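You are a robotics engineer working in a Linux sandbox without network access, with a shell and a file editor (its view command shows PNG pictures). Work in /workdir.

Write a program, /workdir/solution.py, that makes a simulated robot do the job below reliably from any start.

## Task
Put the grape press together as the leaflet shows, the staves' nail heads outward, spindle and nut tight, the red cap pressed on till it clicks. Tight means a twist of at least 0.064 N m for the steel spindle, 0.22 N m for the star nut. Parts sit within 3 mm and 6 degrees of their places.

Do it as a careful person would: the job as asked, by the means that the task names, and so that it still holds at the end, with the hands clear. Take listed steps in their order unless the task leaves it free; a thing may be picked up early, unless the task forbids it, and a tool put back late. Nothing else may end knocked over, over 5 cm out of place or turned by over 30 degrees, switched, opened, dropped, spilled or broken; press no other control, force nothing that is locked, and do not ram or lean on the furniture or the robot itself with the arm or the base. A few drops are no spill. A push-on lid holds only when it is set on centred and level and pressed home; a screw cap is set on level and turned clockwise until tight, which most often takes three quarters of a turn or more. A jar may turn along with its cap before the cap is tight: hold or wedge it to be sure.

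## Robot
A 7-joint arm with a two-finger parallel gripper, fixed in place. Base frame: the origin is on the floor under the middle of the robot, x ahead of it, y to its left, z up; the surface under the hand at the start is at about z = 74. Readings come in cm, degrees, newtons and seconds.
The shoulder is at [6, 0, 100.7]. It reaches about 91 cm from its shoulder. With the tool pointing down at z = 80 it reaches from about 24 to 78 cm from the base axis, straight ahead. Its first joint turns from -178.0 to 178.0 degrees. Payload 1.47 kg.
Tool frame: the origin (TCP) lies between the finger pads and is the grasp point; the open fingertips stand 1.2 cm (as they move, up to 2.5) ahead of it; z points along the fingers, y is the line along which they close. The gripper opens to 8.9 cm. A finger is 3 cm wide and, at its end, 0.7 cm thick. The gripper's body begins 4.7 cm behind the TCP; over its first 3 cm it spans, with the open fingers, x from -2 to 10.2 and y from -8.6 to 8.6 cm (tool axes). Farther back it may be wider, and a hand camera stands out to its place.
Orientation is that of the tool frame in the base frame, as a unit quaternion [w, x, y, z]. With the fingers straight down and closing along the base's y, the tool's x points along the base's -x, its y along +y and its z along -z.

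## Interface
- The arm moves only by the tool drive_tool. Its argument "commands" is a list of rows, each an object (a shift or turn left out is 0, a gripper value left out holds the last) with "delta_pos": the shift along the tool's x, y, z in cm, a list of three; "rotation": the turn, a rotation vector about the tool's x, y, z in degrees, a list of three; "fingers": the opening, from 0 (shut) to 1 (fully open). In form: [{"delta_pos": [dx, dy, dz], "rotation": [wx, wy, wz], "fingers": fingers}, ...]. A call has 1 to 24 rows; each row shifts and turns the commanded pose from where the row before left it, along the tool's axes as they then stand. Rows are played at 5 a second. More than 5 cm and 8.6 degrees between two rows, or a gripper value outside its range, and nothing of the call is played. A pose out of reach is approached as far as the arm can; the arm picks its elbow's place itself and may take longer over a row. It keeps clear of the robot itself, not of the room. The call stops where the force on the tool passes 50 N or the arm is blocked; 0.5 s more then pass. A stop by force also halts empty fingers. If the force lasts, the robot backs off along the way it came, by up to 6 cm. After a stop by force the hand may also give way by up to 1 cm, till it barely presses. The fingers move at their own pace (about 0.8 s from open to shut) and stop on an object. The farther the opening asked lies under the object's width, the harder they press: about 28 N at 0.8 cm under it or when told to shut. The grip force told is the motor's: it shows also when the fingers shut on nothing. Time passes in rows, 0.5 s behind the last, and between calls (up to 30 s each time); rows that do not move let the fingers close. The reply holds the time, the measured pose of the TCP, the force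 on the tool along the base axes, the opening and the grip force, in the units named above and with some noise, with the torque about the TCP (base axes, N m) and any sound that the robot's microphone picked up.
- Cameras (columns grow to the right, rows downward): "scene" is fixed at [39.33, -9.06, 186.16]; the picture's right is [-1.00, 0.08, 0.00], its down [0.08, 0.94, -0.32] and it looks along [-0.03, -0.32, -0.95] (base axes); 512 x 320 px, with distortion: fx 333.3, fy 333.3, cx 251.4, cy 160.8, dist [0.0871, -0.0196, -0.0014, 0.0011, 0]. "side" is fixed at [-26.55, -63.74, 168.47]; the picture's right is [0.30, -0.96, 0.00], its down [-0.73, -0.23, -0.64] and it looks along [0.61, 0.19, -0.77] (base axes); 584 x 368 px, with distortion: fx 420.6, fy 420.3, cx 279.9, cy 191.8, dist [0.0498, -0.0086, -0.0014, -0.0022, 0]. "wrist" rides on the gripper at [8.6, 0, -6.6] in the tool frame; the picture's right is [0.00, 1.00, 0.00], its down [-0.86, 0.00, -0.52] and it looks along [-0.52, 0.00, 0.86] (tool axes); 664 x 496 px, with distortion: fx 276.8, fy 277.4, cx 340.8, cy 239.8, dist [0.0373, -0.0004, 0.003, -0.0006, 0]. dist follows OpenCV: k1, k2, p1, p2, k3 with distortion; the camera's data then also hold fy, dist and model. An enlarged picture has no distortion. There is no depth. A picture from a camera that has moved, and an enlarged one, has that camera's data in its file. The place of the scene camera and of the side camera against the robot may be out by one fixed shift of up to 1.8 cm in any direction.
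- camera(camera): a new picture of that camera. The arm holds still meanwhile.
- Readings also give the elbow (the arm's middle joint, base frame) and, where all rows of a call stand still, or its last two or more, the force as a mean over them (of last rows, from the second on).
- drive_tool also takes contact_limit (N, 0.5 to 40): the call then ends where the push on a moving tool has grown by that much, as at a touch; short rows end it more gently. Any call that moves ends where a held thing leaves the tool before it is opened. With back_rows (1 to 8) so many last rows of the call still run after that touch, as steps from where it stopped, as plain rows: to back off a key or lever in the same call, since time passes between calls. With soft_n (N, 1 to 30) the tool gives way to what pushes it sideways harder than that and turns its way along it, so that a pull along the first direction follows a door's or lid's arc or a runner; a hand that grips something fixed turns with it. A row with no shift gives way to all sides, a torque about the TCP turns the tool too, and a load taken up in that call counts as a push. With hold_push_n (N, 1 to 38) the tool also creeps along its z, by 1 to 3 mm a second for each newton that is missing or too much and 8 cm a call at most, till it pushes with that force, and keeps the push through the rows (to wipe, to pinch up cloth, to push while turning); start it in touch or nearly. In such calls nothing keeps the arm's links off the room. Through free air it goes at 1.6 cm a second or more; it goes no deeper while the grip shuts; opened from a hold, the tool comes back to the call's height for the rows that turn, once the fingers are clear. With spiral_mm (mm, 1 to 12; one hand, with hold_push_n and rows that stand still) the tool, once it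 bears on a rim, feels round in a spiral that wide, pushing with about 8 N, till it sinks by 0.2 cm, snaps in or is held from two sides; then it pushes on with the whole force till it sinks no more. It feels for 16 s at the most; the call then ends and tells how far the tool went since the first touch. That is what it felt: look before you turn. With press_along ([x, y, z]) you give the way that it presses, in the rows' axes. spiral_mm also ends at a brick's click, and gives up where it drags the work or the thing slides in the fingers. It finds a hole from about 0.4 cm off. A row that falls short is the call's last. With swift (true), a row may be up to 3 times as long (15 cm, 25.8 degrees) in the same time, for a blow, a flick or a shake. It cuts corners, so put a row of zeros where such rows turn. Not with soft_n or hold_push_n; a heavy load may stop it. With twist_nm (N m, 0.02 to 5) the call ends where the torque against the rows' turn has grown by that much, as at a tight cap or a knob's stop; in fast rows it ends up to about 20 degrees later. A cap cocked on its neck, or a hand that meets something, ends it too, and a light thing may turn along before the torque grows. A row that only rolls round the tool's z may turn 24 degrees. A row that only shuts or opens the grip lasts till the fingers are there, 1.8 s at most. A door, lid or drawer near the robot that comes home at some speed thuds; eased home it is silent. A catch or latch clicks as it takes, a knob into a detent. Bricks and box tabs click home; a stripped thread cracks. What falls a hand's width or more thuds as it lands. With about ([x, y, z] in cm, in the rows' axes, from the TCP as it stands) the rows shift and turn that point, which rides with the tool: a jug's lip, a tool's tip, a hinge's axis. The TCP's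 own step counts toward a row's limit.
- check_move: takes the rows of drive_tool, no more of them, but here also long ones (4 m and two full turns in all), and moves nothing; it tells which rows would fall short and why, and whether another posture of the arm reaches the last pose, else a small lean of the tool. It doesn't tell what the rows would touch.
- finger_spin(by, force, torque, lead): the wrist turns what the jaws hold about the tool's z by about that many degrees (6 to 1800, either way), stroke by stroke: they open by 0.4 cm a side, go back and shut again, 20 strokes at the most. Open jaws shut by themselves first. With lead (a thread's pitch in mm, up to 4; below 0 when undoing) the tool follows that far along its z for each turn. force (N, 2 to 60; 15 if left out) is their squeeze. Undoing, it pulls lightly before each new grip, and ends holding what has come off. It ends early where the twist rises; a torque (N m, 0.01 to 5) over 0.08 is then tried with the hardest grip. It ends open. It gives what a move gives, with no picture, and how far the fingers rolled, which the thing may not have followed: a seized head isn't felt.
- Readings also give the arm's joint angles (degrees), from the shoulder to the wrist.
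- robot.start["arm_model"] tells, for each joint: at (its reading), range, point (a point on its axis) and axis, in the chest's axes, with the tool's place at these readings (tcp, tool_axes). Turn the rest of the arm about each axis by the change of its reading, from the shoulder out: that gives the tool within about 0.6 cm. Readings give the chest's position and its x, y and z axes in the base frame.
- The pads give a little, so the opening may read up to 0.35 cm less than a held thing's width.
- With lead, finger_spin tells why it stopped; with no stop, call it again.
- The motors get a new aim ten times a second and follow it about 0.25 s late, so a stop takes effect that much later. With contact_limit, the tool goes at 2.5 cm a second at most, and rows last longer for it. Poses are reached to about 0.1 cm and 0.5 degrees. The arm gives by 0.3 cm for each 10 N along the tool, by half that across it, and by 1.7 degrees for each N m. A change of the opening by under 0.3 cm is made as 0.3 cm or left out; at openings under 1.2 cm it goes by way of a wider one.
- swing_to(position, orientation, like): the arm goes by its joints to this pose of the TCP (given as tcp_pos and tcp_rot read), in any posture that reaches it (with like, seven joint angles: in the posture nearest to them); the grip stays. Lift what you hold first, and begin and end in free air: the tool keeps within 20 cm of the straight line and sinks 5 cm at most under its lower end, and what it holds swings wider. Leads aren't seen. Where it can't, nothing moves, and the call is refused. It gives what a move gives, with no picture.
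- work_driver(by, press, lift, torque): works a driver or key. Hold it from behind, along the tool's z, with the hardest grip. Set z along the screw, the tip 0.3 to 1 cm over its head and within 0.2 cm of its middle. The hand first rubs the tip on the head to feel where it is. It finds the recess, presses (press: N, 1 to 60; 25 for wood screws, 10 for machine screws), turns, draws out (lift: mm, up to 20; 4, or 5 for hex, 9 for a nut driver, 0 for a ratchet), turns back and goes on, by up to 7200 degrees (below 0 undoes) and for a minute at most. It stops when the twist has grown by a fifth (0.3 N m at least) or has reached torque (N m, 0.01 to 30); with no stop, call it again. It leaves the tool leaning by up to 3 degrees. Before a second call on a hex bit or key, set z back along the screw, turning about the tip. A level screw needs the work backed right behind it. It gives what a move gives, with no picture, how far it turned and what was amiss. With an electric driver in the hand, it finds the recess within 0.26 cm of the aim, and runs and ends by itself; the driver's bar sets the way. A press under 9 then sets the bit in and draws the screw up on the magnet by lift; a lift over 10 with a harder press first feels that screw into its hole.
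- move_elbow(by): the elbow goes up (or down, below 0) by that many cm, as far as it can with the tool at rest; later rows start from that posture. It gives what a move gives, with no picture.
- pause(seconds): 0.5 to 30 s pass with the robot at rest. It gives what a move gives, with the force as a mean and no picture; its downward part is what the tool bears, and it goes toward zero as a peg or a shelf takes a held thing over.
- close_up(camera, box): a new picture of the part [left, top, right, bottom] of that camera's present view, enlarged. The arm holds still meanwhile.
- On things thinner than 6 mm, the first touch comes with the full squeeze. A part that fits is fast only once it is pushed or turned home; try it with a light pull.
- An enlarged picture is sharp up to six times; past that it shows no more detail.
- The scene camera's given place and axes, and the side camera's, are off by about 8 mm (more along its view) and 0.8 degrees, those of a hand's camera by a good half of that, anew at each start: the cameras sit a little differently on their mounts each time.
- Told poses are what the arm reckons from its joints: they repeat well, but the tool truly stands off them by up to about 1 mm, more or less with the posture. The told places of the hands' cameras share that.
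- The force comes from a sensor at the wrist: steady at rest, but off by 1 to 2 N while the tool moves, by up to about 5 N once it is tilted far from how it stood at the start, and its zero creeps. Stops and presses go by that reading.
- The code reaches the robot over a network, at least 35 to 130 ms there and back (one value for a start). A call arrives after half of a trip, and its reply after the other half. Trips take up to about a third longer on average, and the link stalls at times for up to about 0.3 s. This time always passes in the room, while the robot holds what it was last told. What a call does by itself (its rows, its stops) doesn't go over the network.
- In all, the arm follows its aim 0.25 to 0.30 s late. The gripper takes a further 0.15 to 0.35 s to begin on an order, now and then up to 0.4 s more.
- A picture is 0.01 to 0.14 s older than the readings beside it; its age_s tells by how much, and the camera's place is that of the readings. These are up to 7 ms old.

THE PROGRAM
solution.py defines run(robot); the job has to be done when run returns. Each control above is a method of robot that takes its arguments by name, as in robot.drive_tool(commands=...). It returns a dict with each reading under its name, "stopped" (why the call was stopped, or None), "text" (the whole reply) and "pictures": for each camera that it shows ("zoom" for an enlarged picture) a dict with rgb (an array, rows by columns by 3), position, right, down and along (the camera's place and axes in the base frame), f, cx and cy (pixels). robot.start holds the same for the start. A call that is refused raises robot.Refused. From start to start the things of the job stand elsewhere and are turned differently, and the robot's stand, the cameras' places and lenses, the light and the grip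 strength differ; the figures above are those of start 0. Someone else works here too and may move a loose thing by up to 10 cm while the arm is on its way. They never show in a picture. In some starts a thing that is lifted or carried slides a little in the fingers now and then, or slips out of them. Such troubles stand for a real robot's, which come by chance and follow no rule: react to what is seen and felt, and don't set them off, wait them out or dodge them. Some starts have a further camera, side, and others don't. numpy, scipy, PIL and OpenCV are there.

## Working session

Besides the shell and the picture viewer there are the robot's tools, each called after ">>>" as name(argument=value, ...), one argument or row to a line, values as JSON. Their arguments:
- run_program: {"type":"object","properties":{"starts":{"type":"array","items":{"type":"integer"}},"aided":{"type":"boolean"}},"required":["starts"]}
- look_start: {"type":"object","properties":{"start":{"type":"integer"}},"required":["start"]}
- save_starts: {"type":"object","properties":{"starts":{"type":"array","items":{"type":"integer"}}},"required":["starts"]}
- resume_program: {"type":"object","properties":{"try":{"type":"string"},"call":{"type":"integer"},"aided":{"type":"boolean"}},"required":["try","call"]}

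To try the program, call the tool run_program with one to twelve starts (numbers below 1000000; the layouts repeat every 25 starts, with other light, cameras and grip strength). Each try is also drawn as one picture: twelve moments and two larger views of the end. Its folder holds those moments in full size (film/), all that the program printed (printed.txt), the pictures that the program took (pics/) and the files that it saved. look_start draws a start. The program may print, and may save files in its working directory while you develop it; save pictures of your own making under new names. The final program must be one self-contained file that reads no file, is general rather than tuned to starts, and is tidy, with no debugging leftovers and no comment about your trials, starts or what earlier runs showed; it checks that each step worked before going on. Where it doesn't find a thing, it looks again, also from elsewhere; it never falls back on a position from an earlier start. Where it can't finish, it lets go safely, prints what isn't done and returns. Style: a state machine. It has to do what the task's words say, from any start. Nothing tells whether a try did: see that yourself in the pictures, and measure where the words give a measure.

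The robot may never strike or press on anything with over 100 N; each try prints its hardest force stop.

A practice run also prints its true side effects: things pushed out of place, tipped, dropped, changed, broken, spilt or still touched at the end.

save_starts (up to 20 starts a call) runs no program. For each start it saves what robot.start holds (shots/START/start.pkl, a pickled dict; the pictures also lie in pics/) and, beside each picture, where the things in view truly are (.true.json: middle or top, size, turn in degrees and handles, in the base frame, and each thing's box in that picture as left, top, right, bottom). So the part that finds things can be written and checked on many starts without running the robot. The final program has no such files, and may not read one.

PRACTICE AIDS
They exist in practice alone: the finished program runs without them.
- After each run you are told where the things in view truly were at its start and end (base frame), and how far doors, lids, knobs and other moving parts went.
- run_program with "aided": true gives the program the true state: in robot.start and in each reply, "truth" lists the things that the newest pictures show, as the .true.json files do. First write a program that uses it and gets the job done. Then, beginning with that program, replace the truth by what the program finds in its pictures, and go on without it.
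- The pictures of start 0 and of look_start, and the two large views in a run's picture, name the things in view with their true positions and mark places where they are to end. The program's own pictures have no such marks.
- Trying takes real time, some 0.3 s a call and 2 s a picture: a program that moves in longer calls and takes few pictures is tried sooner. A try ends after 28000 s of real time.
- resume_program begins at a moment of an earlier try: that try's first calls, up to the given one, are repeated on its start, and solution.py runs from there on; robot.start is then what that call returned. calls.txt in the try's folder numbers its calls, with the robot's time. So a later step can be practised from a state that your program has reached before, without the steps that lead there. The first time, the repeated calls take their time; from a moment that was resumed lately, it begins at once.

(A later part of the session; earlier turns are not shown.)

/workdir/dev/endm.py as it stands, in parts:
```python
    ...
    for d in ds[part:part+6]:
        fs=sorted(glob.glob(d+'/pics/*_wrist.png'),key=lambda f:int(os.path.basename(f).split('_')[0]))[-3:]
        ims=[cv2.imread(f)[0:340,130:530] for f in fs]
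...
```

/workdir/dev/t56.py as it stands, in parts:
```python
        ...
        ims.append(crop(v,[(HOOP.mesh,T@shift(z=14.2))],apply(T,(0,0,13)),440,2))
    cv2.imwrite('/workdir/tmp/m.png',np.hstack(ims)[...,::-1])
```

View /workdir/runs/042_start251/film.png

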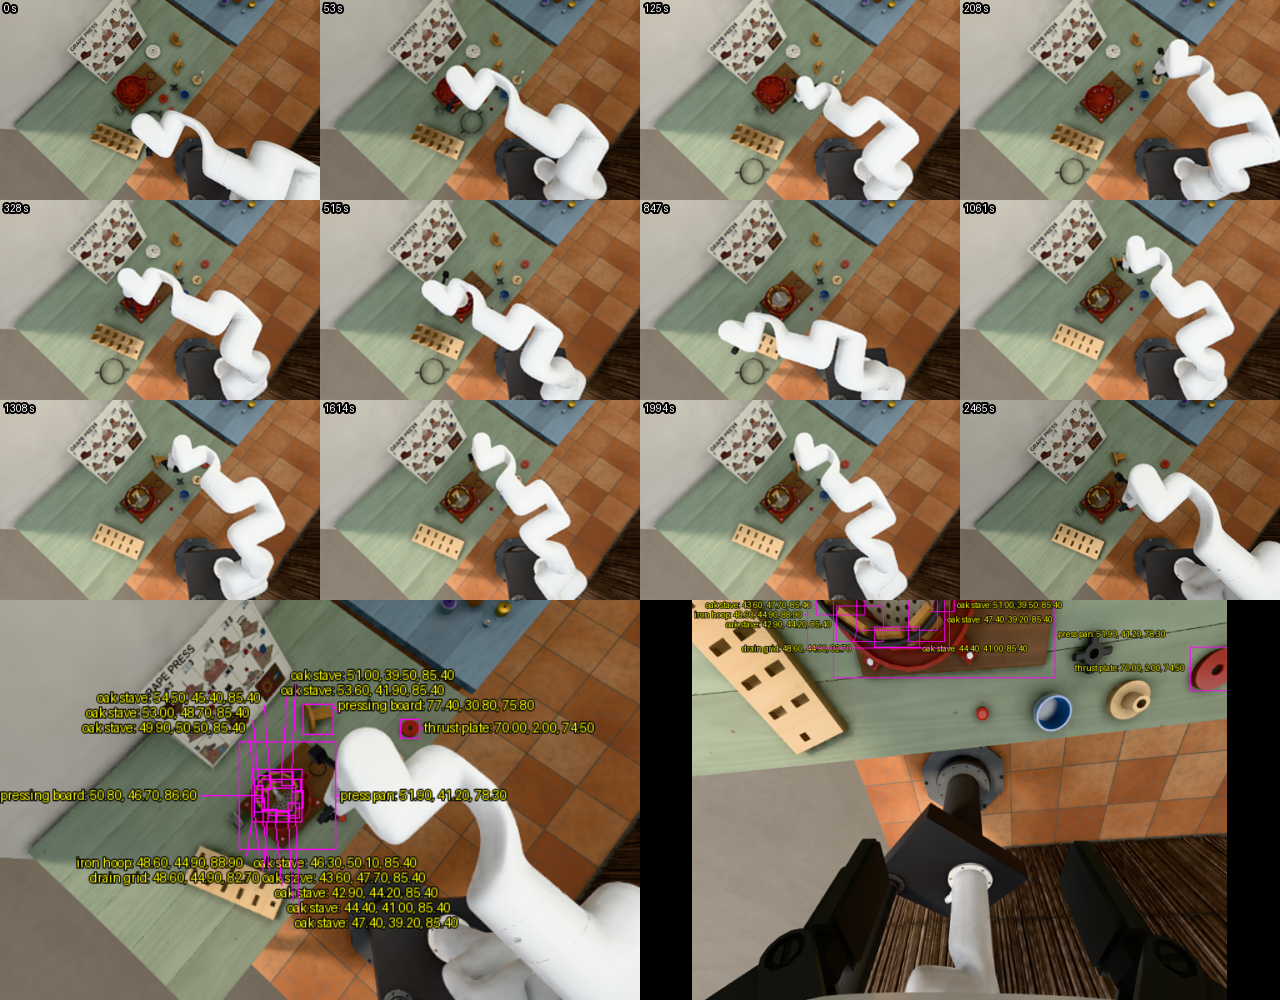

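```bash
cd /workdir/dev; cat p6_world.py
```

```text
# ---------------------------------------------------------------- what stands where, and room to move

class Thing:
    """One thing on the table. Its pose is None while it is unknown or in the hand, doubtful if it may lie otherwise.

    `hint` is where it was lost, `barren` lists the places where a close look did not show it, `failures` counts
    the steps that went wrong with it, and `makeshifts` lists where it was dragged, or gripped askew, and by what shift.
    """

    def __init__(self, kind):
        self.kind, self.base, self.local, self.doubtful = kind, None, None, kind is SPOUT
        self.hint, self.barren, self.failures, self.makeshifts = None, [], 0, []

    @property
    def pose(self):
        return self.local if self.base is None else self.base.pose @ self.local

    @property
    def middle(self):
        return apply(self.pose, self.kind.centre)

    def put(self, T, base=None):
        """Sets the pose. With a base, the thing follows when that is found elsewhere."""
        self.base, self.local = base, T if base is None else inv(base.pose) @ T

    def lose(self, place):
        """Notes that the thing is not at a place, but likely near it."""
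        self.put(None)
        self.hint, self.barren = place, self.barren + [place]


def summits(P, cell=0.3):
    """The highest of the points over each cell of the table."""
    P = P[np.argsort(-P[:, 2])]
    return P[np.unique(np.round(P[:, :2] / cell) @ (10000, 1), return_index=True)[1]]


def corners(boxes):
    B = boxes.reshape(-1, 3, 2)
    return np.concatenate([B[:, (0, 1, 2), (i, j, k)] for i in (0, 1) for j in (0, 1) for k in (0, 1)])


def bottom(T, boxes):
    """The height of the lowest corner of boxes in the frame T."""
    return apply(T, corners(boxes))[:, 2].min()


def rise(T, boxes, P, margin):
    """How far boxes in the frame T must go straight up to stand a margin clear above the points."""
    C = apply(T, corners(boxes))
    low, high = C.min(0) - 1.8 * margin, C.max(0) + 1.8 * margin
    P = P[(P > low).all(1) & (P[:, :2] < high[:2]).all(1)]
    Q, down = apply(inv(T), P), np.where(np.abs(T[2, :3]) < 1e-6, 1e-6, -T[2, :3])
    ends = np.sort((boxes.reshape(-1, 3, 2) + (-margin, margin)) / down[:, None], 2)
    Q = (Q / down).astype(np.float32)
    most = 0.0
    for enter, leave in ends.transpose(0, 2, 1):
        last = (leave - Q).min(1)
        most = last[last > (enter - Q).max(1)].max(initial=most)
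    return float(most)


def holds_any(T, boxes, P, margin=0.0):
    """Whether any of the points lie in, or within a margin of, boxes in the frame T."""
    C = apply(T, corners(boxes))
    Q = apply(inv(T), P[((P > C.min(0) - 2 * margin) & (P < C.max(0) + 2 * margin)).all(1)])[:, None]
    return ((Q > boxes[:, ::2] - margin) & (Q < boxes[:, 1::2] + margin)).all(2).any()


def arch(z):
    """The lowest concave curve over the values."""
    z, i = np.array(z, float), 0
    while i < len(z) - 1:
        j = i + 1 + int(((z[i + 1:] - z[i]) / np.arange(1, len(z) - i)).argmax())
        z[i:j + 1], i = np.linspace(z[i], z[j], j - i + 1), j
    return z


class World:
    """The things as last seen, the free room between them, and the tool poses at which a grip has failed (snags)."""

    def __init__(self, chain):
        self.chain, self.outline, self.snags = chain, None, []
        self.pan, self.leaflet, self.rack, self.stand = Thing(PAN), Thing(LEAFLET), Thing(RACK), Thing(STAND)
        self.spindle, self.staves = Thing(SPINDLE), [Thing(STAVE) for _ in SLOTS]
        self.large = [Thing(kind) for kind in (GRID, BOARD, BOARD)]
        self.small = [Thing(kind) for kind in (HOOP, CUP, PLATE, NUT, CAP, SPOUT)]
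        self.parts = [self.spindle, *self.large, *self.small, *self.staves]

    def known(self, *skip):
        return [thing for thing in (self.pan, self.leaflet, self.rack, self.stand, *self.parts)
                if thing.local is not None and thing not in skip]

    def riders(self, base):
        return [thing for thing in self.parts if thing.base is base]

    def dots(self, *skip):
        return np.vstack([np.zeros((1, 3))] + [apply(thing.pose, thing.kind.dots) for thing in self.known(*skip)])

    def points(self, *skip):
        return summits(self.dots(*skip))

    def covers(self, kind, T, *skip):
        """The meshes, with their poses, that may hide some of a thing at a pose."""
        return [(other.kind.mesh, other.pose) for other in self.known(self.leaflet, *skip)
                if np.linalg.norm(other.middle - apply(T, kind.centre)) < other.kind.radius + kind.radius + 8]

    def on_table(self, p):
        """How far inside the table's edge a place is."""
        return cv2.pointPolygonTest(self.outline, (float(p[0]), float(p[1])), True)

    def level(self, p):
        """The height of the flat surface at a place."""
        if self.rack.local is not None:
            x, y, _ = apply(inv(self.rack.pose), p)
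            if abs(x) < 5.5 and -17 < y < 12:
                return TABLE + 2.05
        if self.pan.local is not None:
            x, y, _ = apply(inv(self.pan.pose), p)
            if -9.9 < x < 19.7 and abs(y) < 9.8:
                return TABLE + (8.6 if np.hypot(x, y) < 9 else 1.0)
        return TABLE

    def sunk(self, P):
        """How deep points lie in the table, the rack or the pan's board."""
        depth = TABLE - P[:, 2].min()
        for base, (x0, x1, y0, y1) in ((self.rack, (-5.5, 5.5, -17, 12)), (self.pan, (-9.9, 19.7, -9.8, 9.8))):
            x, y, z = apply(inv(base.pose), P).T
            depth = max(depth, np.min([x - x0, x1 - x, y - y0, y1 - y, 0.9 - z], 0).max())
        return depth

    def lift(self, T, width, P, load=None, floor=TABLE, sag=0.0, margin=1.2):
        """How far the tool must go up for the arm and its load, lower by `sag`, to clear the points and the floor."""
        frames = [(T, hand_boxes(width)), self.chain.forearm(T)]
        if load:
            frames.append((shift(z=-sag) @ T @ load[1], load[0].bounds))
        return max(max(rise(F, boxes, P, margin), floor + margin - bottom(F, boxes)) for F, boxes in frames)

    def route(self, start, goal, width, load=None):
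        """Tool poses up from the start, round the shoulder over everything and down to the goal."""
        chain, P = self.chain, self.points()
        a, b = chain.polar(start), chain.polar(goal)
        b[0] = a[0] + wrap(b[0] - a[0])
        pace = np.array([1 / 4.2 * np.radians(max(a[1], b[1])), 1 / 4.2, 1 / 4.2, 1 / 7.8, 1 / 7.8, 1 / 7.8])
        far, best = np.linalg.norm(start[:2, 3] - goal[:2, 3]) > 12, (-1.3, None)
        straightens = abs(a[5] - b[5]) > 100 and min(chain.bend(start), chain.bend(goal)) < 5
        leeway = max(-chain.spare(start), 0)
        for pull, lean in ((0, 0), (4, 0), (0, 15), (8, 0), (4, 15), (0, 30), (14, 0), (10, 20), (20, 10)):
            t = np.linspace(0, 1, int(2.5 * np.linalg.norm((b - a) * pace) + pull + lean / 2) + 2)
            Q = a + np.outer(t, b - a) + np.outer(np.minimum(1, 4 * np.minimum(t, 1 - t)), (0, -pull, 0, lean, 0, 0))
            if max(a[3], b[3]) > STRAIGHT_WRIST and (max(abs(a[4]), abs(b[4])) > 13 or straightens):
                Q[:, 3:5] = np.transpose([np.interp(t, (0, 0.5, 1), (a[k], via, b[k])) for k, via in ((3, 12), (4, 0))])
                Q[:, 5] = np.interp(t, (0.25, 0.75), (a[5], b[5]))
            floors, sags = TABLE + 7 * far * ((t > 0.2) & (t < 0.8)), 1.6 * far * (t < 0.9)
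            Q[:, 2] += [self.lift(chain.from_polar(*q), width, P, load, *room) for q, *room in zip(Q, floors, sags)]
            Q[1:-1, 2] = ndimage.maximum_filter1d(Q[:, 2], 3)[1:-1]
            Q[:, 2] = arch(Q[:, 2])
            steps = np.diff(Q, axis=0) * pace
            rows = np.maximum(np.linalg.norm(steps[:, :3], axis=1), np.linalg.norm(steps[:, [0, 3, 4, 5]], axis=1))
            way = np.r_[0, np.cumsum(rows)]
            marks = np.linspace(0, way[-1], int(way[-1]) + 2)
            poses = [chain.from_polar(*q) for q in np.stack([np.interp(marks, way, column) for column in Q.T], 1)]
            spare = (chain.spare(np.array(poses[1:-1] + [goal])) + leeway * (np.arange(len(poses) - 1) < 8)).min()
            if spare > best[0] + 0.05:
                best = spare, poses
            if spare > -0.1:
                break
        poses = best[1]
        if poses is None:
            raise Trouble("there is no free way for the arm")
        up, down = poses[0][2, 3] - start[2, 3] > 0.2, poses[-1][2, 3] - goal[2, 3] > 0.2
        return poses[:1] * 2 * int(up) + poses[1:] + [poses[-1], goal] * int(down)

    def vantage(self, point, roll, width, away=11.0):
        """A tool pose with about this roll from which the camera sees a point from near by."""
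        P, bearing = self.points(), self.chain.polar(shift(*point) @ DOWN)[0]
        for lean in range(0, 61, 10):
            T = self.chain.from_polar(bearing, 50, 0, lean, 0, roll * (1 - lean / 80))
            T = shift(*(point - apply(T, (1.5, 0, away)))) @ T
            T = shift(z=self.lift(T, width, P)) @ T
            if self.chain.spare(T) > 1.5:
                return T
        raise Trouble("a place is out of the camera's reach")

    def hover(self, T, width):
        """A tool pose a little back from a grip, leaning outward if need be, from which the camera sees the thing."""
        P, pivot = self.points(), flat(*T[:3, 3], self.chain.polar(T)[0])
        for lean in (0, 8, 16, -8, 24, -16, 32, -24, 40, -32):
            H = shift(z=1.5) @ pivot @ turn(y=-lean) @ inv(pivot) @ T @ shift(z=-5)
            H = shift(z=self.lift(H, width, P)) @ H
            if self.chain.spare(H) > 0.5:
                return H
        raise Trouble("a place is out of the camera's reach")

    def free_spots(self, thing, rest, near, avoid=()):
        """Poses on the bare table, in easy reach, where a thing could be set down in a resting pose."""
        grid = plane_grid(self.chain.shoulder, 160, 2.0, TABLE)
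        taken = np.ones(grid.shape[:2], np.uint8)
        cv2.fillConvexPoly(taken, np.int32((self.outline[:, 0] - grid[0, 0, :2]) * 2), 0)
        cells = np.int32(np.round((np.vstack([self.points(thing), *avoid]) - grid[0, 0])[:, :2] * 2).clip(0, 320))
        taken[cells[:, 1], cells[:, 0]] = 1
        room = ndimage.distance_transform_edt(1 - taken) / 2
        places = grid[::4, ::4].reshape(-1, 3)
        distance = np.linalg.norm(places[:, :2] - self.chain.shoulder[:2], axis=1)
        places = places[(distance > 36) & (distance < 65) & (room[::4, ::4].ravel() > 1)]
        spins, foot = [turn(z=a) for a in range(0, 360, 30)], summits(apply(rest, thing.kind.dots), 0.8)
        feet = np.array([apply(S, foot)[:, :2] for S in spins])
        cells = np.int32(np.round((places[:, None, None, :2] + feet - grid[0, 0, :2]) * 2).clip(0, 320))
        gap = room[cells[..., 1], cells[..., 0]].min(2)
        cost = np.linalg.norm(places - near, axis=1) / 8 - np.minimum(gap.mean(1), 6) + 99 * (gap.max(1) < 1.5)
        chosen = []
        for k in np.argsort(cost)[:np.count_nonzero(cost < 50)]:
            if len(chosen) < 3 and all(np.linalg.norm(places[k] - places[j]) > 7 for j in chosen):
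                chosen.append(k)
        return [[shift(*places[k]) @ S @ rest for S, g in zip(spins, gap[k]) if g >= 1.5] for k in chosen]


# ---------------------------------------------------------------- choosing a grip

class Station:
    """Equally good poses of a thing at which the hand is to take it or let it go, with one of the grips.

    The hand may let go up to `drop` above them, is best rolled by about `roll` and leans by `lean` at most.
    """

    def __init__(self, world, thing, poses, grips, drop=0.0, roll=0.0, lean=70.0):
        self.world, self.kind, self.poses, self.grips, self.drop = world, thing.kind, poses, grips, drop
        self.points, self.ways = world.points(thing), {}
        self.points[self.points[:, 2] < TABLE + 2.1, 2] -= 0.16  # fingers may come as near to a board as to the table
        self.tools = np.array(poses)[None] @ np.array([G for G, _, _ in grips])[:, None]
        _, _, _, outward, sideways, rolls = np.moveaxis(world.chain.polar(self.tools), -1, 0)
        slant = np.abs(self.tools[..., 2, 1])
        last_joint = np.abs(rolls - sideways * (1 + np.minimum(outward, 20) / 40))
        self.bounds = (np.abs(rolls - roll) / 250 + np.maximum(last_joint - 145, 0) / 20 + np.abs(sideways) / 50
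                       + np.maximum(-outward / 30, outward / 150) + 2 * slant)
        for snag in world.snags:
            self.bounds += 2 * (np.abs((self.tools - snag) * (3, 3, 3, 1)).max((2, 3)) < 1.2)
        hands = {width: corners(hand_boxes(width)) for width in {width for _, width, _ in grips}}
        lowest = np.array([(T[:, 2, :3] @ hands[width].T).min(1) + T[:, 2, 3]
                           for T, (_, width, _) in zip(self.tools, grips)])
        span = np.linalg.norm(world.chain.wrist(self.tools), axis=-1)
        askew = np.abs(sideways) > np.maximum(world.chain.bend(self.tools), 13)
        cramped = (outward > STRAIGHT_WRIST) & (askew | (span < 28 + 6 * (outward > 42)))
        leaning = (np.abs(sideways) > 55) | (outward < -50) | (self.tools[..., 2, 2] > -np.cos(np.radians(lean)))
        beyond = (np.maximum(np.abs(rolls), last_joint) > 165) | (world.chain.spare(self.tools) < 0.3)
        self.bounds[(lowest < TABLE + 0.1) | (slant > 0.65) | cramped | leaning | beyond] = np.inf

    def best(self, g):
        """The best way to use grip g here, as (cost, tool pose, the thing's pose, opening), or None."""
        if g not in self.ways:
            self.ways[g] = self.try_grip(g)
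        return self.ways[g]

    def try_grip(self, g):
        G, width, _ = self.grips[g]
        world, best, fits = self.world, None, {}
        if holds_any(G, np.vstack([hand_boxes(width + 0.25), hand_boxes(width + 1.2)]), self.kind.dots):
            return None
        for k in np.argsort(self.bounds[g]):
            cost, T = self.bounds[g, k], self.tools[g, k]
            if cost == np.inf or best and cost > best[0] - 0.15:
                break
            for opening, extra in zip(np.minimum(width + np.array([1.6, 0.8, 2.6]), 8.8), (0.0, 0.2, 0.5)):
                boxes, attitude = np.vstack([hand_boxes(opening), hand_boxes(width)[:4]]), (opening, *T[2, :3].round(2))
                if attitude not in fits:
                    fits[attitude] = rise(T, hand_boxes(opening - 0.5), apply(self.poses[k], self.kind.dots), 0.0) == 0
                if best and cost + extra > best[0] or not fits[attitude] or bottom(T, boxes) < TABLE + 0.1:
                    continue
                above = rise(T, boxes, self.points, 0.25)
                F, forearm = world.chain.forearm(T)
                if above > self.drop + 0.01 or rise(F, forearm, self.points, 0.5) or bottom(F, forearm) < TABLE:
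                    continue
                lift = world.lift(T, opening, self.points, None if self.kind is PAN else (self.kind, inv(G)))
                spare = world.chain.spare(shift(z=lift) @ T)
                tight = rise(T, boxes, self.points, 0.8) > above + 0.7
                total = cost + extra + 0.5 * above + 0.6 * tight + 0.25 * max(2.5 - spare, 0)
                if spare > 0.1 and (best is None or total < best[0]):
                    best = total, T, self.poses[k], opening
        return best


class Plan:
    """A grip with the tool's poses and openings for taking a thing and for letting it go.

    The fingers are told to shut to the opening `asked`; under the opening `least` they hold nothing.
    """

    def __init__(self, kind, grip, loose, take, leave):
        self.cost = grip[2] + take[0] + leave[0]
        self.grip, self.width, _ = grip
        _, self.take, self.source, self.opening = take
        _, self.leave, self.target, self.release = leave
        squeeze, give = (0.5, 0.33) if kind is CUP else (1.0, 0.55)
        self.asked, self.least = (0, 0.35) if loose else (self.width - squeeze, self.width - give)
        self.loose = loose


def choose_grip(source, target):
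    """The easiest grip that works at both stations, or None."""
    grips = source.grips
    bounds = np.array([cost for _, _, cost in grips]) + source.bounds.min(1) + target.bounds.min(1)
    found, stations = [], sorted((target, source), key=lambda station: -len(station.ways))
    for g in np.argsort(bounds):
        if bounds[g] == np.inf or len(found) >= 12 or found and bounds[g] > min(plan.cost for plan in found) - 0.2:
            break
        if all(station.best(g) for station in stations):
            found.append(Plan(source.kind, grips[g], grips is not source.kind.grips, source.best(g), target.best(g)))
    for plan in sorted(found, key=lambda plan: plan.cost):
        if source.world.chain.solve([plan.take, plan.leave])[1].all():
            return plan
    return None


def presses(world, thing):
    """Ways to set the shut fingertips on a thing's top, as grips of no width."""
    tops = summits(apply(thing.pose, thing.kind.dots))
    around_each = KDTree(tops).query_ball_point(tops, 0.7, return_length=True)
    tops = summits(tops[around_each >= 0.7 * np.percentile(around_each, 90)], 1.2)
    bearing, found = world.chain.polar(shift(*thing.middle) @ DOWN)[0], []
    for attitude in product((0, 20, -20, 40, -40, 58), (0, 20, -20, 40, -40, 54, -54), range(-135, 136, 45)):
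        T = world.chain.from_polar(bearing, 50, 0, *attitude)
        C = apply(T, corners(hand_boxes(0)[:2]))
        lowest = C[C[:, 2] < C[:, 2].min() + 0.05].mean(0)
        found += [(inv(thing.pose) @ shift(*p - lowest) @ T, 0.0, np.linalg.norm((p - thing.middle)[:2]) / 2)
                  for p in tops]
    return found


def ways_out(world, thing, obstacles):
    """Untried straight shifts that nothing hinders, first those that bring a thing farthest into the open."""
    own, solid, tops = apply(thing.pose, thing.kind.dots), KDTree(obstacles), summits(obstacles, 0.8)
    needed, outline, ways = np.minimum(tops[:, 2] - TABLE + 2, 11), summits(own, 1.5), []

    def touching(way):
        return np.count_nonzero(solid.query(own + way, distance_upper_bound=0.3)[0] < 0.3)

    most = touching(0) + 3
    tried = [unit(way) for place, way in thing.makeshifts if np.linalg.norm(place - thing.middle) < 1.5]
    for direction in np.c_[circle(1, 24), np.zeros(24)]:
        if any(direction @ old > 0.75 for old in tried):
            continue
        for length in np.arange(0.5, 16.5, 0.5):
            way = length * direction
            if touching(way) > most or world.on_table(thing.middle + way) < min(world.on_table(thing.middle), 6):
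                break
            if length % 2 == 0:
                gaps = np.linalg.norm(((outline + way)[:, None] - tops)[..., :2], axis=2)
                crowded = (needed - gaps).max(1).clip(0).mean()
                remote = max(abs(world.chain.distance(shift(*thing.middle + way)) - 52) - 6, 0)
                ways.append((crowded + remote / 3 + length / 15, way))
    return [way for _, way in sorted(ways, key=lambda f: f[0])]


def choose_drag(world, thing):
    """How the shut fingertips can draw a thing into the open, as (tool pose on it, shift), or None."""
    own, near, hand = apply(thing.pose, thing.kind.dots), world.dots(thing), hand_boxes(0)
    near = near[(np.linalg.norm((near - thing.middle)[:, :2], axis=1) < 45) & (near[:, 2] > own[:, 2].min() + 0.3)]
    tops, station = summits(near), Station(world, thing, [thing.pose], presses(world, thing))

    def free(T):
        return not holds_any(T, hand, near, 0.3) and world.chain.spare(T) > 0.3

    def leaves(T):
        back = shift(z=0.8) @ T @ shift(z=-5)
        return (world.chain.spare(back) > 0 and not rise(back, hand, tops, 0.3)
                and not rise(*world.chain.forearm(T), tops, 4.0))

    costs = station.bounds[:, 0] + [cost for _, _, cost in station.grips]
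    tools = station.tools[np.argsort(costs)[:np.count_nonzero(costs < np.inf)], 0]
    tools = list(islice((T for T in tools if leaves(T) and free(T) and rise(T, hand, own, 0.0) < 0.4), 12))
    for way, T in product(ways_out(world, thing, near), tools):
        along = np.linspace(1, 0, int(np.linalg.norm(way)), False)
        if leaves(shift(*way) @ T) and all(free(shift(*u * way) @ T) for u in along):
            return T, way
    return None
```

```bash
cd /workdir; cat > dev/seq.py <<'E'
"""seq.py RUNDIR t0 t1 [every]: montage of wrist pictures between two times of a final-build run"""
import sys,glob,os,cv2,numpy as np,json
d='/workdir/runs/'+sys.argv[1]; t0,t1=float(sys.argv[2]),float(sys.argv[3]); ev=int(sys.argv[4]) if len(sys.argv)>4 else 1
calls=[l.split() for l in open(d+'/calls.txt') if 'camera' in l]
fs=sorted(glob.glob(d+'/pics/*_wrist.png'),key=lambda f:int(os.path.basename(f).split('_')[0]))
fs=fs[len(fs)-len(calls):]
ims=[]
for c,f in list(zip(calls,fs)):
    if t0<=float(c[1])<=t1:
        im=cv2.imread(f); cv2.putText(im,f'{os.path.basename(f)[:-10]} call {c[0]} {c[1]}s',(5,30),0,1.0,(0,255,255),2); ims.append(cv2.resize(im,None,fx=.48,fy=.48,interpolation=cv2.INTER_AREA))
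ims=ims[::ev][:30]
while len(ims)%6: ims.append(np.zeros_like(ims[0]))
cv2.imwrite('/workdir/tmp/m.png',np.vstack([np.hstack(ims[k:k+6]) for k in range(0,len(ims),6)]))
print(len(ims))
E
python dev/seq.py 042_start251 1020 1330
```

```text
30
```

View /workdir/tmp/m.png

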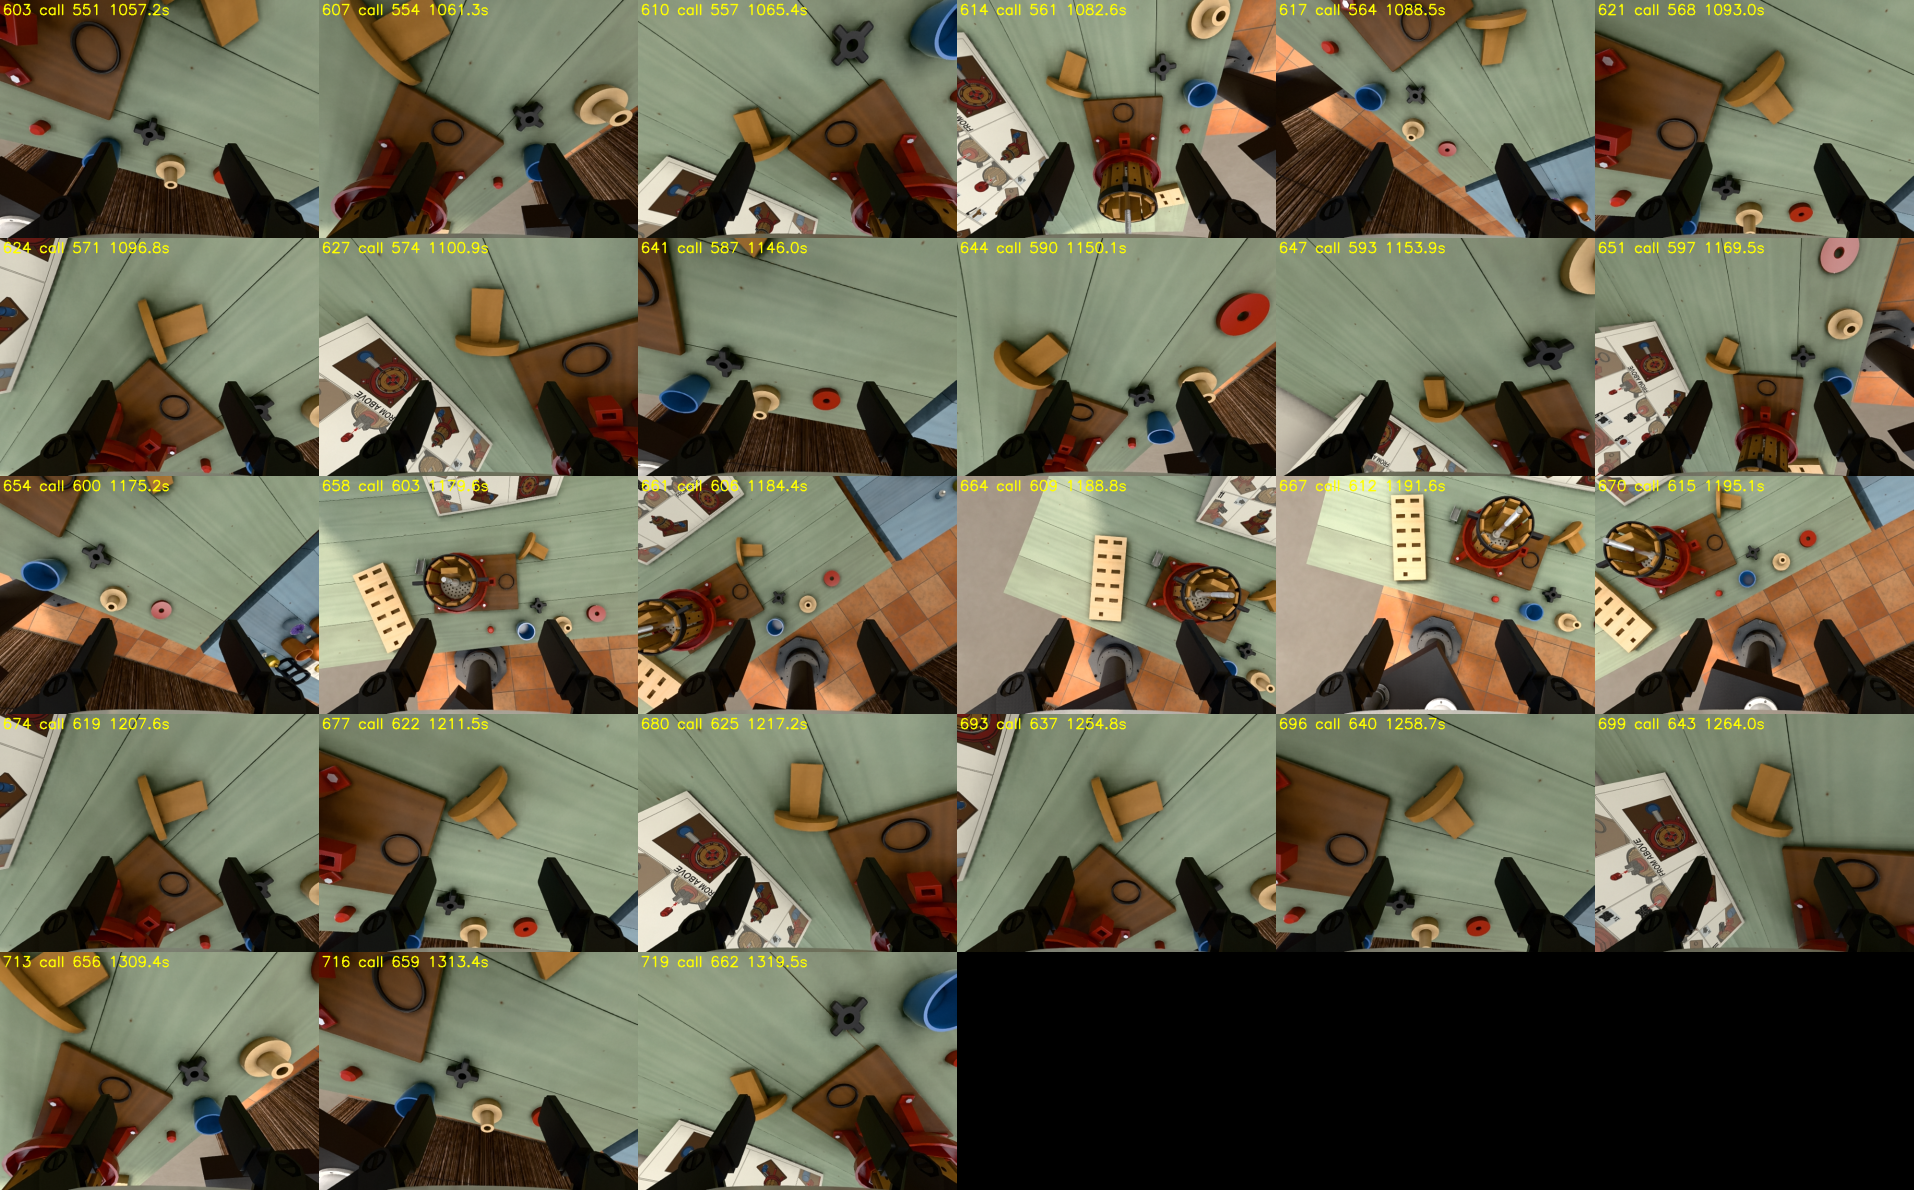

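```bash
cd /workdir/dev; cat z_dev.py; echo ------; cat lay.py; echo -----; cat cases.py | head -60; echo ----; cat dv.py
```

```text
# ================================================================ development wrapper
import pickle as _pk, time as _tm, traceback as _tb
np.set_printoptions(precision=2, suppress=True, linewidth=220)
STOP_AT = __STOP__
SCRIPT = __SCRIPT__
_LOG = []
def _log(*a):
    with open("log.txt", "a") as f: print(*a, file=f)
def _snap(job):
    w = job.world; names = {id(w.pan): 0, id(w.rack): 2, id(w.stand): 3}
    return dict(things=[(t.local, None if t.base is None else names[id(t.base)]) for t in (w.pan, w.leaflet, w.rack, w.stand, *w.parts)],
                outline=w.outline, mount=job.arm.mount, tone=job.eyes.tone, load=job.arm.load and (job.arm.load[0].name, job.arm.load[1]),
                thing=None if job.thing is None else ([w.pan, w.leaflet, w.rack, w.stand, *w.parts].index(job.thing)), done=[w.parts.index(t) for t in job.done])
def _mesh_name(m):
    for k in (PAN, RACK, STAND, SPINDLE, GRID, STAVE, HOOP, BOARD, PLATE, NUT, CAP, CUP, SPOUT):
        if m is k.mesh: return k.name
        if m.solids[0] is k.mesh.solids[0]: return k.name + "+"
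    return "rack*"
def run(robot):
    global fit_pose, colour_share
    t0 = _tm.time(); job = Job(robot); arm = job.arm; cur = ["", 0]
    fit0, col0 = fit_pose, colour_share
    def fit(mesh, T, views, sigma, reaches, covers=(), frame=None):
        U, s = fit0(mesh, T, views, sigma, reaches, covers, frame)
        if cur[0] not in ("survey", "calibrate", "gauge", "identify"):
            c = mesh.centre(); F = pose(R=frame[:3, :3]) if frame is not None else np.eye(4)
            _log("      fit", _mesh_name(mesh), "r%.2f" % reaches[0], "s%.2f" % s, (apply(U, c) - apply(T, c)) @ F[:3, :3], rotvec(inv(F) @ U @ inv(T) @ F).round(1))
        return U, s
    def col(*a):
        s = col0(*a)
        if s < 0.6: _log("      colour %.2f" % s)
        return s
    fit_pose, colour_share = fit, col
    read0, pic0 = arm.read, arm.picture
    def read(reply):
        if reply.get("stopped") or reply.get("heard"):
            _log("      stop", str(reply.get("stopped"))[:110], reply.get("heard", ""), np.array(reply["tcp_pos"]), "F", reply["ft_force"], "M", reply["moment"], "w", reply["gripper_width"])
        elif cur[0] == "screw_nut" and abs(reply["moment"][2]) > 0.06: _log("      M", reply["moment"][2], reply["joint angles"][6], reply["gripper_width"])
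        if "short" in reply.get("text", ""): _log("      text", reply["text"][:300].replace("\n", " "))
        return read0(reply)
    def picture():
        v = pic0(); cur[1] += 1
        _log("      pic", cur[1], "err", (arm.tool - arm.aim)[:3, 3], "q", arm.joints.round().astype(int))
        with open("meta.pkl", "ab") as f:
            _pk.dump(dict(_snap(job), n=cur[1], state=cur[0], tool=v.tool, width=arm.width, lens=(v.f, v.c, v.dist), png=cv2.imencode(".png", v.rgb)[1]), f)
        return v
    arm.read, arm.picture = read, picture
    _pk.dump({k: v for k, v in robot.start.items() if k != "pictures"} | {"pictures": {"scene": {k: v for k, v in robot.start["pictures"]["scene"].items() if k != "rgb"}}}, open("start.pkl", "wb"))
    rng = np.random.default_rng(int(abs(robot.start["tcp_pos"][0] * 100) + robot.start["pictures"]["wrist"]["rgb"].sum()) % 100000)
    out0, lead0 = job.eyes.make_out, leaders; rated = []
    def lead(kind, R, count):
        if isinstance(R, list): rated[:] = [R]
        return lead0(kind, R, count)
    def make_out(thing, search, places):
        c = cur[0]; cur[0] = "identify"; rated.clear(); T = out0(thing, search, places); cur[0] = c
        if rated: _log("      out", thing.kind.name, *["%.2f %s %s" % ([m for m, X in rated[0] if X is U][0], apply(U, thing.kind.centre).round(1), -U[2, :3]) for U in lead0(thing.kind, rated[0], 2)])
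        return T
    globals()["leaders"], job.eyes.make_out = lead, make_out
    pending = {}
    drag0 = choose_drag
    def drag(world, thing):
        f = drag0(world, thing)
        if f: _log("      DRAG", arm.chain.polar(f[0]).round(), f[1], "to", thing.middle + f[1])
        return f
    globals()["choose_drag"] = drag
    def inject():
        leave = job.seated_tool()
        R = [arm.aim] + job.world.route(arm.aim, shift(z=max(job.world.lift(leave, arm.width, job.world.points(), arm.load), job.seat.mouth + 2)) @ leave, arm.width, arm.load)
        L = rng.uniform(2, 20); P = []
        for a, b in zip(R, R[1:]):
            d = np.linalg.norm((b - a)[:3, 3])
            if d >= L: P.append(shift(*(b - a)[:3, 3] * L / d) @ a); break
            P.append(b); L -= d
        arm.line(*P); arm.line(arm.aim @ turn(*rng.normal(0, 3, 3)))
        _log("      INJECT", arm.load[0].name, (arm.aim - job.plan.take)[:3, 3].round(1))
        arm.load = None; arm.fingers(job.plan.width + 1.5)
        raise Dropped("injected")
    state = job.survey
    while state:
        if SCRIPT and job.steps and not pending:
            job.steps = [job.steps[abs(k) - 1] for k in SCRIPT]; pending = {id(s): k < 0 for s, k in zip(job.steps, SCRIPT)}
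        if SCRIPT and state == job.let_go and job.steps and not arm.load and len(job.done) < len(job.steps):
            _log("   GAVE UP", job.steps.pop(len(job.done)).kind.name); job.setbacks = job.moves = 0; state = job.choose
            job.thing.failures = 99
        if state == job.carry and job.steps and pending.get(id(job.steps[len(job.done)])) and job.thing.kind is job.steps[len(job.done)].kind:
            pending[id(job.steps[len(job.done)])] = False; state = inject
        cur[0] = state.__name__
        extra = ""
        if cur[0] == "approach":
            extra = f"{job.thing.kind.name} w{job.plan.width:.1f}{'~' * job.plan.loose} o{job.plan.opening:.1f} take {arm.chain.polar(job.plan.take).round()} leave {arm.chain.polar(job.plan.leave).round()} -> {job.seat.base.kind.name if job.seat.base else 'table%d' % tilt_of(job.plan.target)}"
        if cur[0] in ("release", "feel", "start_thread") and arm.load:
            extra = f"{(arm.tool - job.seated_tool())[:3, 3]} F {arm.force}"
        if cur[0] == "drag": extra = f"{job.thing.middle} z {job.thing.pose[:3, 2]}"
        if cur[0] == "identify": extra = f"excess {arm.excess:.2f}"; print(extra)
        if cur[0] == "lower": extra = f"{job.aside}" if job.aside.any() else ""
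        if cur[0] == "carry": extra = f"w {arm.width} F {arm.force}"
        _log(f"{arm.reply['t']:.0f}/{_tm.time() - t0:.0f} [{len(job.done)}] {cur[0]}", extra)
        if cur[0] == STOP_AT or STOP_AT == len(job.done): break
        try:
            state = state()
        except (Trouble, robot.Refused) as trouble:
            _log("   TROUBLE", trouble); state = job.troubled(state, trouble)
        except Exception:
            _log(_tb.format_exc()); print(_tb.format_exc()[-600:]); break
    _pk.dump(_snap(job), open("end.pkl", "wb"))
    print("done", len(job.done), "t", arm.reply["t"], "real", round(_tm.time() - t0))
------
from t28 import *
LAY={**{s:f'033_start{175+s}' for s in range(12)},**{s:f'037_start{s}' for s in range(12,24)},14:'036_start14',15:'036_start15'}
def start_job(s):
    r=LAY[s]
    if s<12:
        M=metas(r); n=min(k for k in M if M[k]['state'] not in('survey','calibrate','gauge','identify')); job=job_of(r,M[n])
        if s==11: job=fresh(11)
    else: job=job_of(r)
    job.restart=job.choose; return job
if __name__=='__main__':
  for n in map(int,sys.argv[1:]):
    t=time.time(); job=start_job(n); print(n,round(float(job.world.chain.distance(job.world.pan.pose)),1),' '.join(dry(job)).replace('stav stav stav stav stav','5st'),round(time.time()-t),flush=True)
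-----
from dv import *
import re
def cases(run,pattern="no way to grip"):
    out=[]
    for d in sorted(glob.glob(f'/workdir/runs/{run}_start*')):
        n=0
        for l in open(d+'/log.txt'):
            m=re.match(r'\s+pic (\d+)',l)
            if m: n=int(m[1])
            if 'TROUBLE' in l and pattern in l: out.append((os.path.basename(d),n))
    return out
def state_after(r,n):
    M=metas(r); m=M[n+1] if n+1 in M else pickle.load(open(rundir(r)+'/end.pkl','rb'))
    job=job_of(r,m); w=job.world; job.thing=[w.pan,w.leaflet,w.rack,w.stand,*w.parts][M[n]['thing']]
    job.steps=leaflet_steps(w); job.seat=next(s for s in job.steps if s.kind is job.thing.kind and not any(t is not job.thing and t.local is not None and t.kind is s.kind and s.holds(t) for t in w.parts))
    return job,M
if __name__=='__main__':
    ims=[]
    for k,(r,n) in enumerate(cases('029')):
        job,M=state_after(r,n); th=job.thing; w=job.world
        v=view_of(M[n-1]); im=overlay(v,[(th.kind.mesh,th.pose)],1,covers=[]); c=np.int32(v.project(th.middle)).clip((130,100),(530,390))
        im=im[c[1]-100:c[1]+100,c[0]-130:c[0]+130].copy(); cv2.putText(im,f'{k} {r[9:]}',(3,14),0,.5,(255,255,0),2); ims.append(im)
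        L=inv(w.rack.pose)@th.pose
        print(k,r,n,'rack xyz',apply(L,th.kind.centre).round(1),'z',L[:3,2].round(2),'y',L[:3,1].round(2),'polar',w.chain.polar(shift(*th.middle)@DOWN)[:2].round(), 'head az %.0f'%wrap(np.degrees(np.arctan2(th.pose[1,2],th.pose[0,2]))-w.chain.polar(shift(*th.middle)@DOWN)[0]))
    ims+=[0*ims[0]]*(-len(ims)%5)
    cv2.imwrite('/workdir/tmp/m.png',np.vstack([np.hstack(ims[i:i+5]) for i in range(0,len(ims),5)])[...,::-1])
----
import sys,pickle,os
D='/workdir/dev/'
for _f in sorted(os.listdir(D)):
    if _f[0]=='p' and _f[1].isdigit() and _f.endswith('.py'): exec(compile(open(D+_f).read(),D+_f,'exec'))
from mont import mont
np.set_printoptions(precision=3,suppress=True,linewidth=200)
def load(run,mount=MOUNT):
    S=pickle.load(open(f'/workdir/runs/{run}/shots.pkl','rb'))
    V=[View(s[1],s[2],mount) for s in S]
    if run.startswith('020'):
        st=pickle.load(open(f'/workdir/shots/{run[9:]}/start.pkl','rb')); off=Rotation.from_quat(np.roll(st['tcp_rot'],-1)).as_matrix().T@(np.array(st['pictures']['wrist']['position'])-st['tcp_pos'])
        V=[View(s[1],np.array(s[1]['position'])-v.tool[:3,:3]@off,mount) for s,v in zip(S,V)]
    for v,s in zip(V,S): v.name=s[0]
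    return V
def overlay(v,items,k=1,crop=None,covers=()):
    im=cv2.resize(v.rgb,None,fx=k,fy=k,interpolation=cv2.INTER_CUBIC)
    for mesh,T in items:
        t=Trace(v,mesh,inv(v.cam)@T,covers,most=1500)
        for u,a in zip(t.uv,t.along):
            p=(u+0.5)*k-0.5
            cv2.line(im,tuple(np.int32((p-a*k*0.7)*16)),tuple(np.int32((p+a*k*0.7)*16)),(0,255,255),1,cv2.LINE_AA,4)
    return im
def fit_shape(build,par,free,groups,mount_sigma=0,reaches=(.4,.3,.2,.12,.08,.05,.04,.04),verbose=True,psig=(1,1,0,0,0,5)):
    """groups: list of dict(views, T, name); build(name,par)->Mesh"""
    from scipy.optimize import least_squares
    ng=len(groups); x=np.zeros(len(free)+6*ng+6)
    sig=np.r_[[0.3]*len(free),np.concatenate([g.get('sig',psig) for g in groups]),np.ones(6)*mount_sigma]
    fr=np.nonzero(sig)[0]
    def state(x):
        p=dict(par); p.update({k:par[k]+x[i] for i,k in enumerate(free)})
        out=[];cache={}
        for gi,g in enumerate(groups):
            if g['name'] not in cache: cache[g['name']]=build(g['name'],p)
            m=cache[g['name']]; T=g['T']@nudge(x[len(free)+6*gi:])
            for v in g['views']: out.append((v,m,inv(v.cam@nudge(x[-6:]))@T))
        return p,out
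    for reach in reaches:
        tr=[Trace(*e,most=800).search(reach) for e in state(x)[1]]
        def err(x):
            o=[]
            for t,(v,m,T) in zip(tr,state(x)[1]):
                t.P=m.V[t.E[:,0]]*(1-t.t)+m.V[t.E[:,1]]*t.t; o.append(t.errors(T))
            return np.concatenate(o)
        e=err(x); J=np.stack([(err(x+1e-3*(np.arange(len(x))==i))-e)/1e-3 for i in fr],1)
        wt=np.concatenate([t.weight for t in tr]); wd=np.concatenate([np.full(len(t.weight),max(.8,t.reach/3)) for t in tr]); st=np.zeros(len(fr))
        for _ in range(6):
            w=.15*wt/(1+((e+J@st)/wd)**2)**2/wd**2
            H=J.T@(J*w[:,None])+np.diag(sig[fr]**-2.); st=-np.linalg.solve(H,J.T@(w*e)+x[fr]/sig[fr]**2)
        x[fr]+=st
    sp=np.zeros(len(x)); sp[fr]=np.sqrt(np.diag(np.linalg.inv(H)))
    e=err(x); p=state(x)[0]
    if verbose:
        print('inl',np.mean((abs(e)<1.2)&(wt>0)),'med',np.median(abs(e[wt>0])))
        print({k:(round(float(p[k]),3),round(float(sp[i]),3)) for i,k in enumerate(free)})
    Ts=[g['T']@nudge(x[len(free)+6*gi:]) for gi,g in enumerate(groups)]
    if verbose:
        for T in Ts: print(T[:3,3],round(yaw_of(T),2),round(tilt_of(T),2))
        if mount_sigma: print('mount',x[-6:],sp[-6:])
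    return p,Ts,x[-6:]
def ortho(v,T,x0,x1,y0,y1,res=40,grid=1):
    xs=np.arange(x0,x1,1/res); ys=np.arange(y1,y0,-1/res)
    P=np.dstack([*np.meshgrid(xs,ys),np.zeros((len(ys),len(xs)))])
    im=v.sample(v.rgb,v.project(apply(T,P))).copy()
    if grid:
        for x in np.arange(np.ceil(x0),x1,grid):
            for y in np.arange(np.ceil(y0),y1,grid):
                cv2.circle(im,(int((x-x0)*res),int((y1-y)*res)),2 if (x==0 or y==0) else 1,(0,255,255) if x%5 or y%5 else (255,255,0),-1)
    return im
def tri(obs):
    A=np.zeros((3,3));b=np.zeros(3)
    for v,uv in obs:
        d=unit(v.on_level([uv],0)[0]-v.cam[:3,3]); Pm=np.eye(3)-np.outer(d,d); A+=Pm;b+=Pm@v.cam[:3,3]
    p=np.linalg.solve(A,b); return p,[np.round(v.project(p)-uv,1) for v,uv in obs]
import json
def truth(s):
    th=json.load(open(f'/workdir/shots/{s}/pics/000_scene.true.json'))['things']; o={}
    for t in th: o.setdefault(t['name'],[]).append(flat(*t['centre'][:2],74,t['yaw']))
    return o
import glob
KINDS={k.name:k for k in (PAN,RACK,STAND,SPINDLE,GRID,STAVE,HOOP,BOARD,PLATE,NUT,CAP,CUP,SPOUT)}
def rundir(s,k=-1):
    return '/workdir/runs/'+s if isinstance(s,str) else sorted(glob.glob(f'/workdir/runs/*_start{s}'))[k]
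def metas(s,k=-1):
    out={}
    with open(rundir(s,k)+'/meta.pkl','rb') as f:
        while True:
            try: m=pickle.load(f); out[m['n']]=m
            except EOFError: return out
def view_of(m,mount=None,tone=None):
    R=m['tool'][:3,:3]@MOUNT[:3,:3]; f,c,d=m['lens']
    v=View(dict(rgb=cv2.imdecode(m['png'],1),f=f[0],fy=f[1],cx=c[0],cy=c[1],dist=d,right=R[:,0],down=R[:,1],along=R[:,2]),m['tool'][:3,3],m['mount'] if mount is None else mount,m['width'])
    tone=m['tone'] if tone is None else tone
    return classify(v,tone) if tone is not None else v
class FakeBot:
    Refused=ValueError
    def __init__(s,d): s.start=pickle.load(open(d+'/start.pkl','rb'))
def job_of(s,m=None,k=-1):
    d=rundir(s,k); job=Job(FakeBot(d)); m=m or pickle.load(open(d+'/end.pkl','rb')); w=job.world; ths=[w.pan,w.leaflet,w.rack,w.stand,*w.parts]
    for t,(l,b) in zip(ths,m['things']): t.local,t.base=l,None if b is None else ths[b]
    w.outline=m['outline']; job.arm.mount=m['mount']; job.eyes.tone=m['tone']; job.arm.load=m['load'] and (KINDS[m['load'][0]],m['load'][1])
    job.thing=None if m['thing'] is None else ths[m['thing']]; job.done=[w.parts[i] for i in m['done']]
    if 'tool' in m: job.arm.tool=job.arm.aim=m['tool']; job.arm.width=m['width']
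    if w.pan.local is not None: job.steps=leaflet_steps(w)
    return job
def crop(v,items,p,size=240,k=4):
    return cv2.getRectSubPix(overlay(v,items,k),(size,size),tuple(map(float,v.project(p)*k)))
RATED=[]; _l0=leaders
def leaders(kind,rated,count):
    if isinstance(rated,list): RATED[:]=[rated]
    return _l0(kind,rated,count)
def top(kind,n=3):
    R=RATED[0]
    return [([m for m,X in R if X is T][0],T) for T in _l0(kind,R,n)]
```

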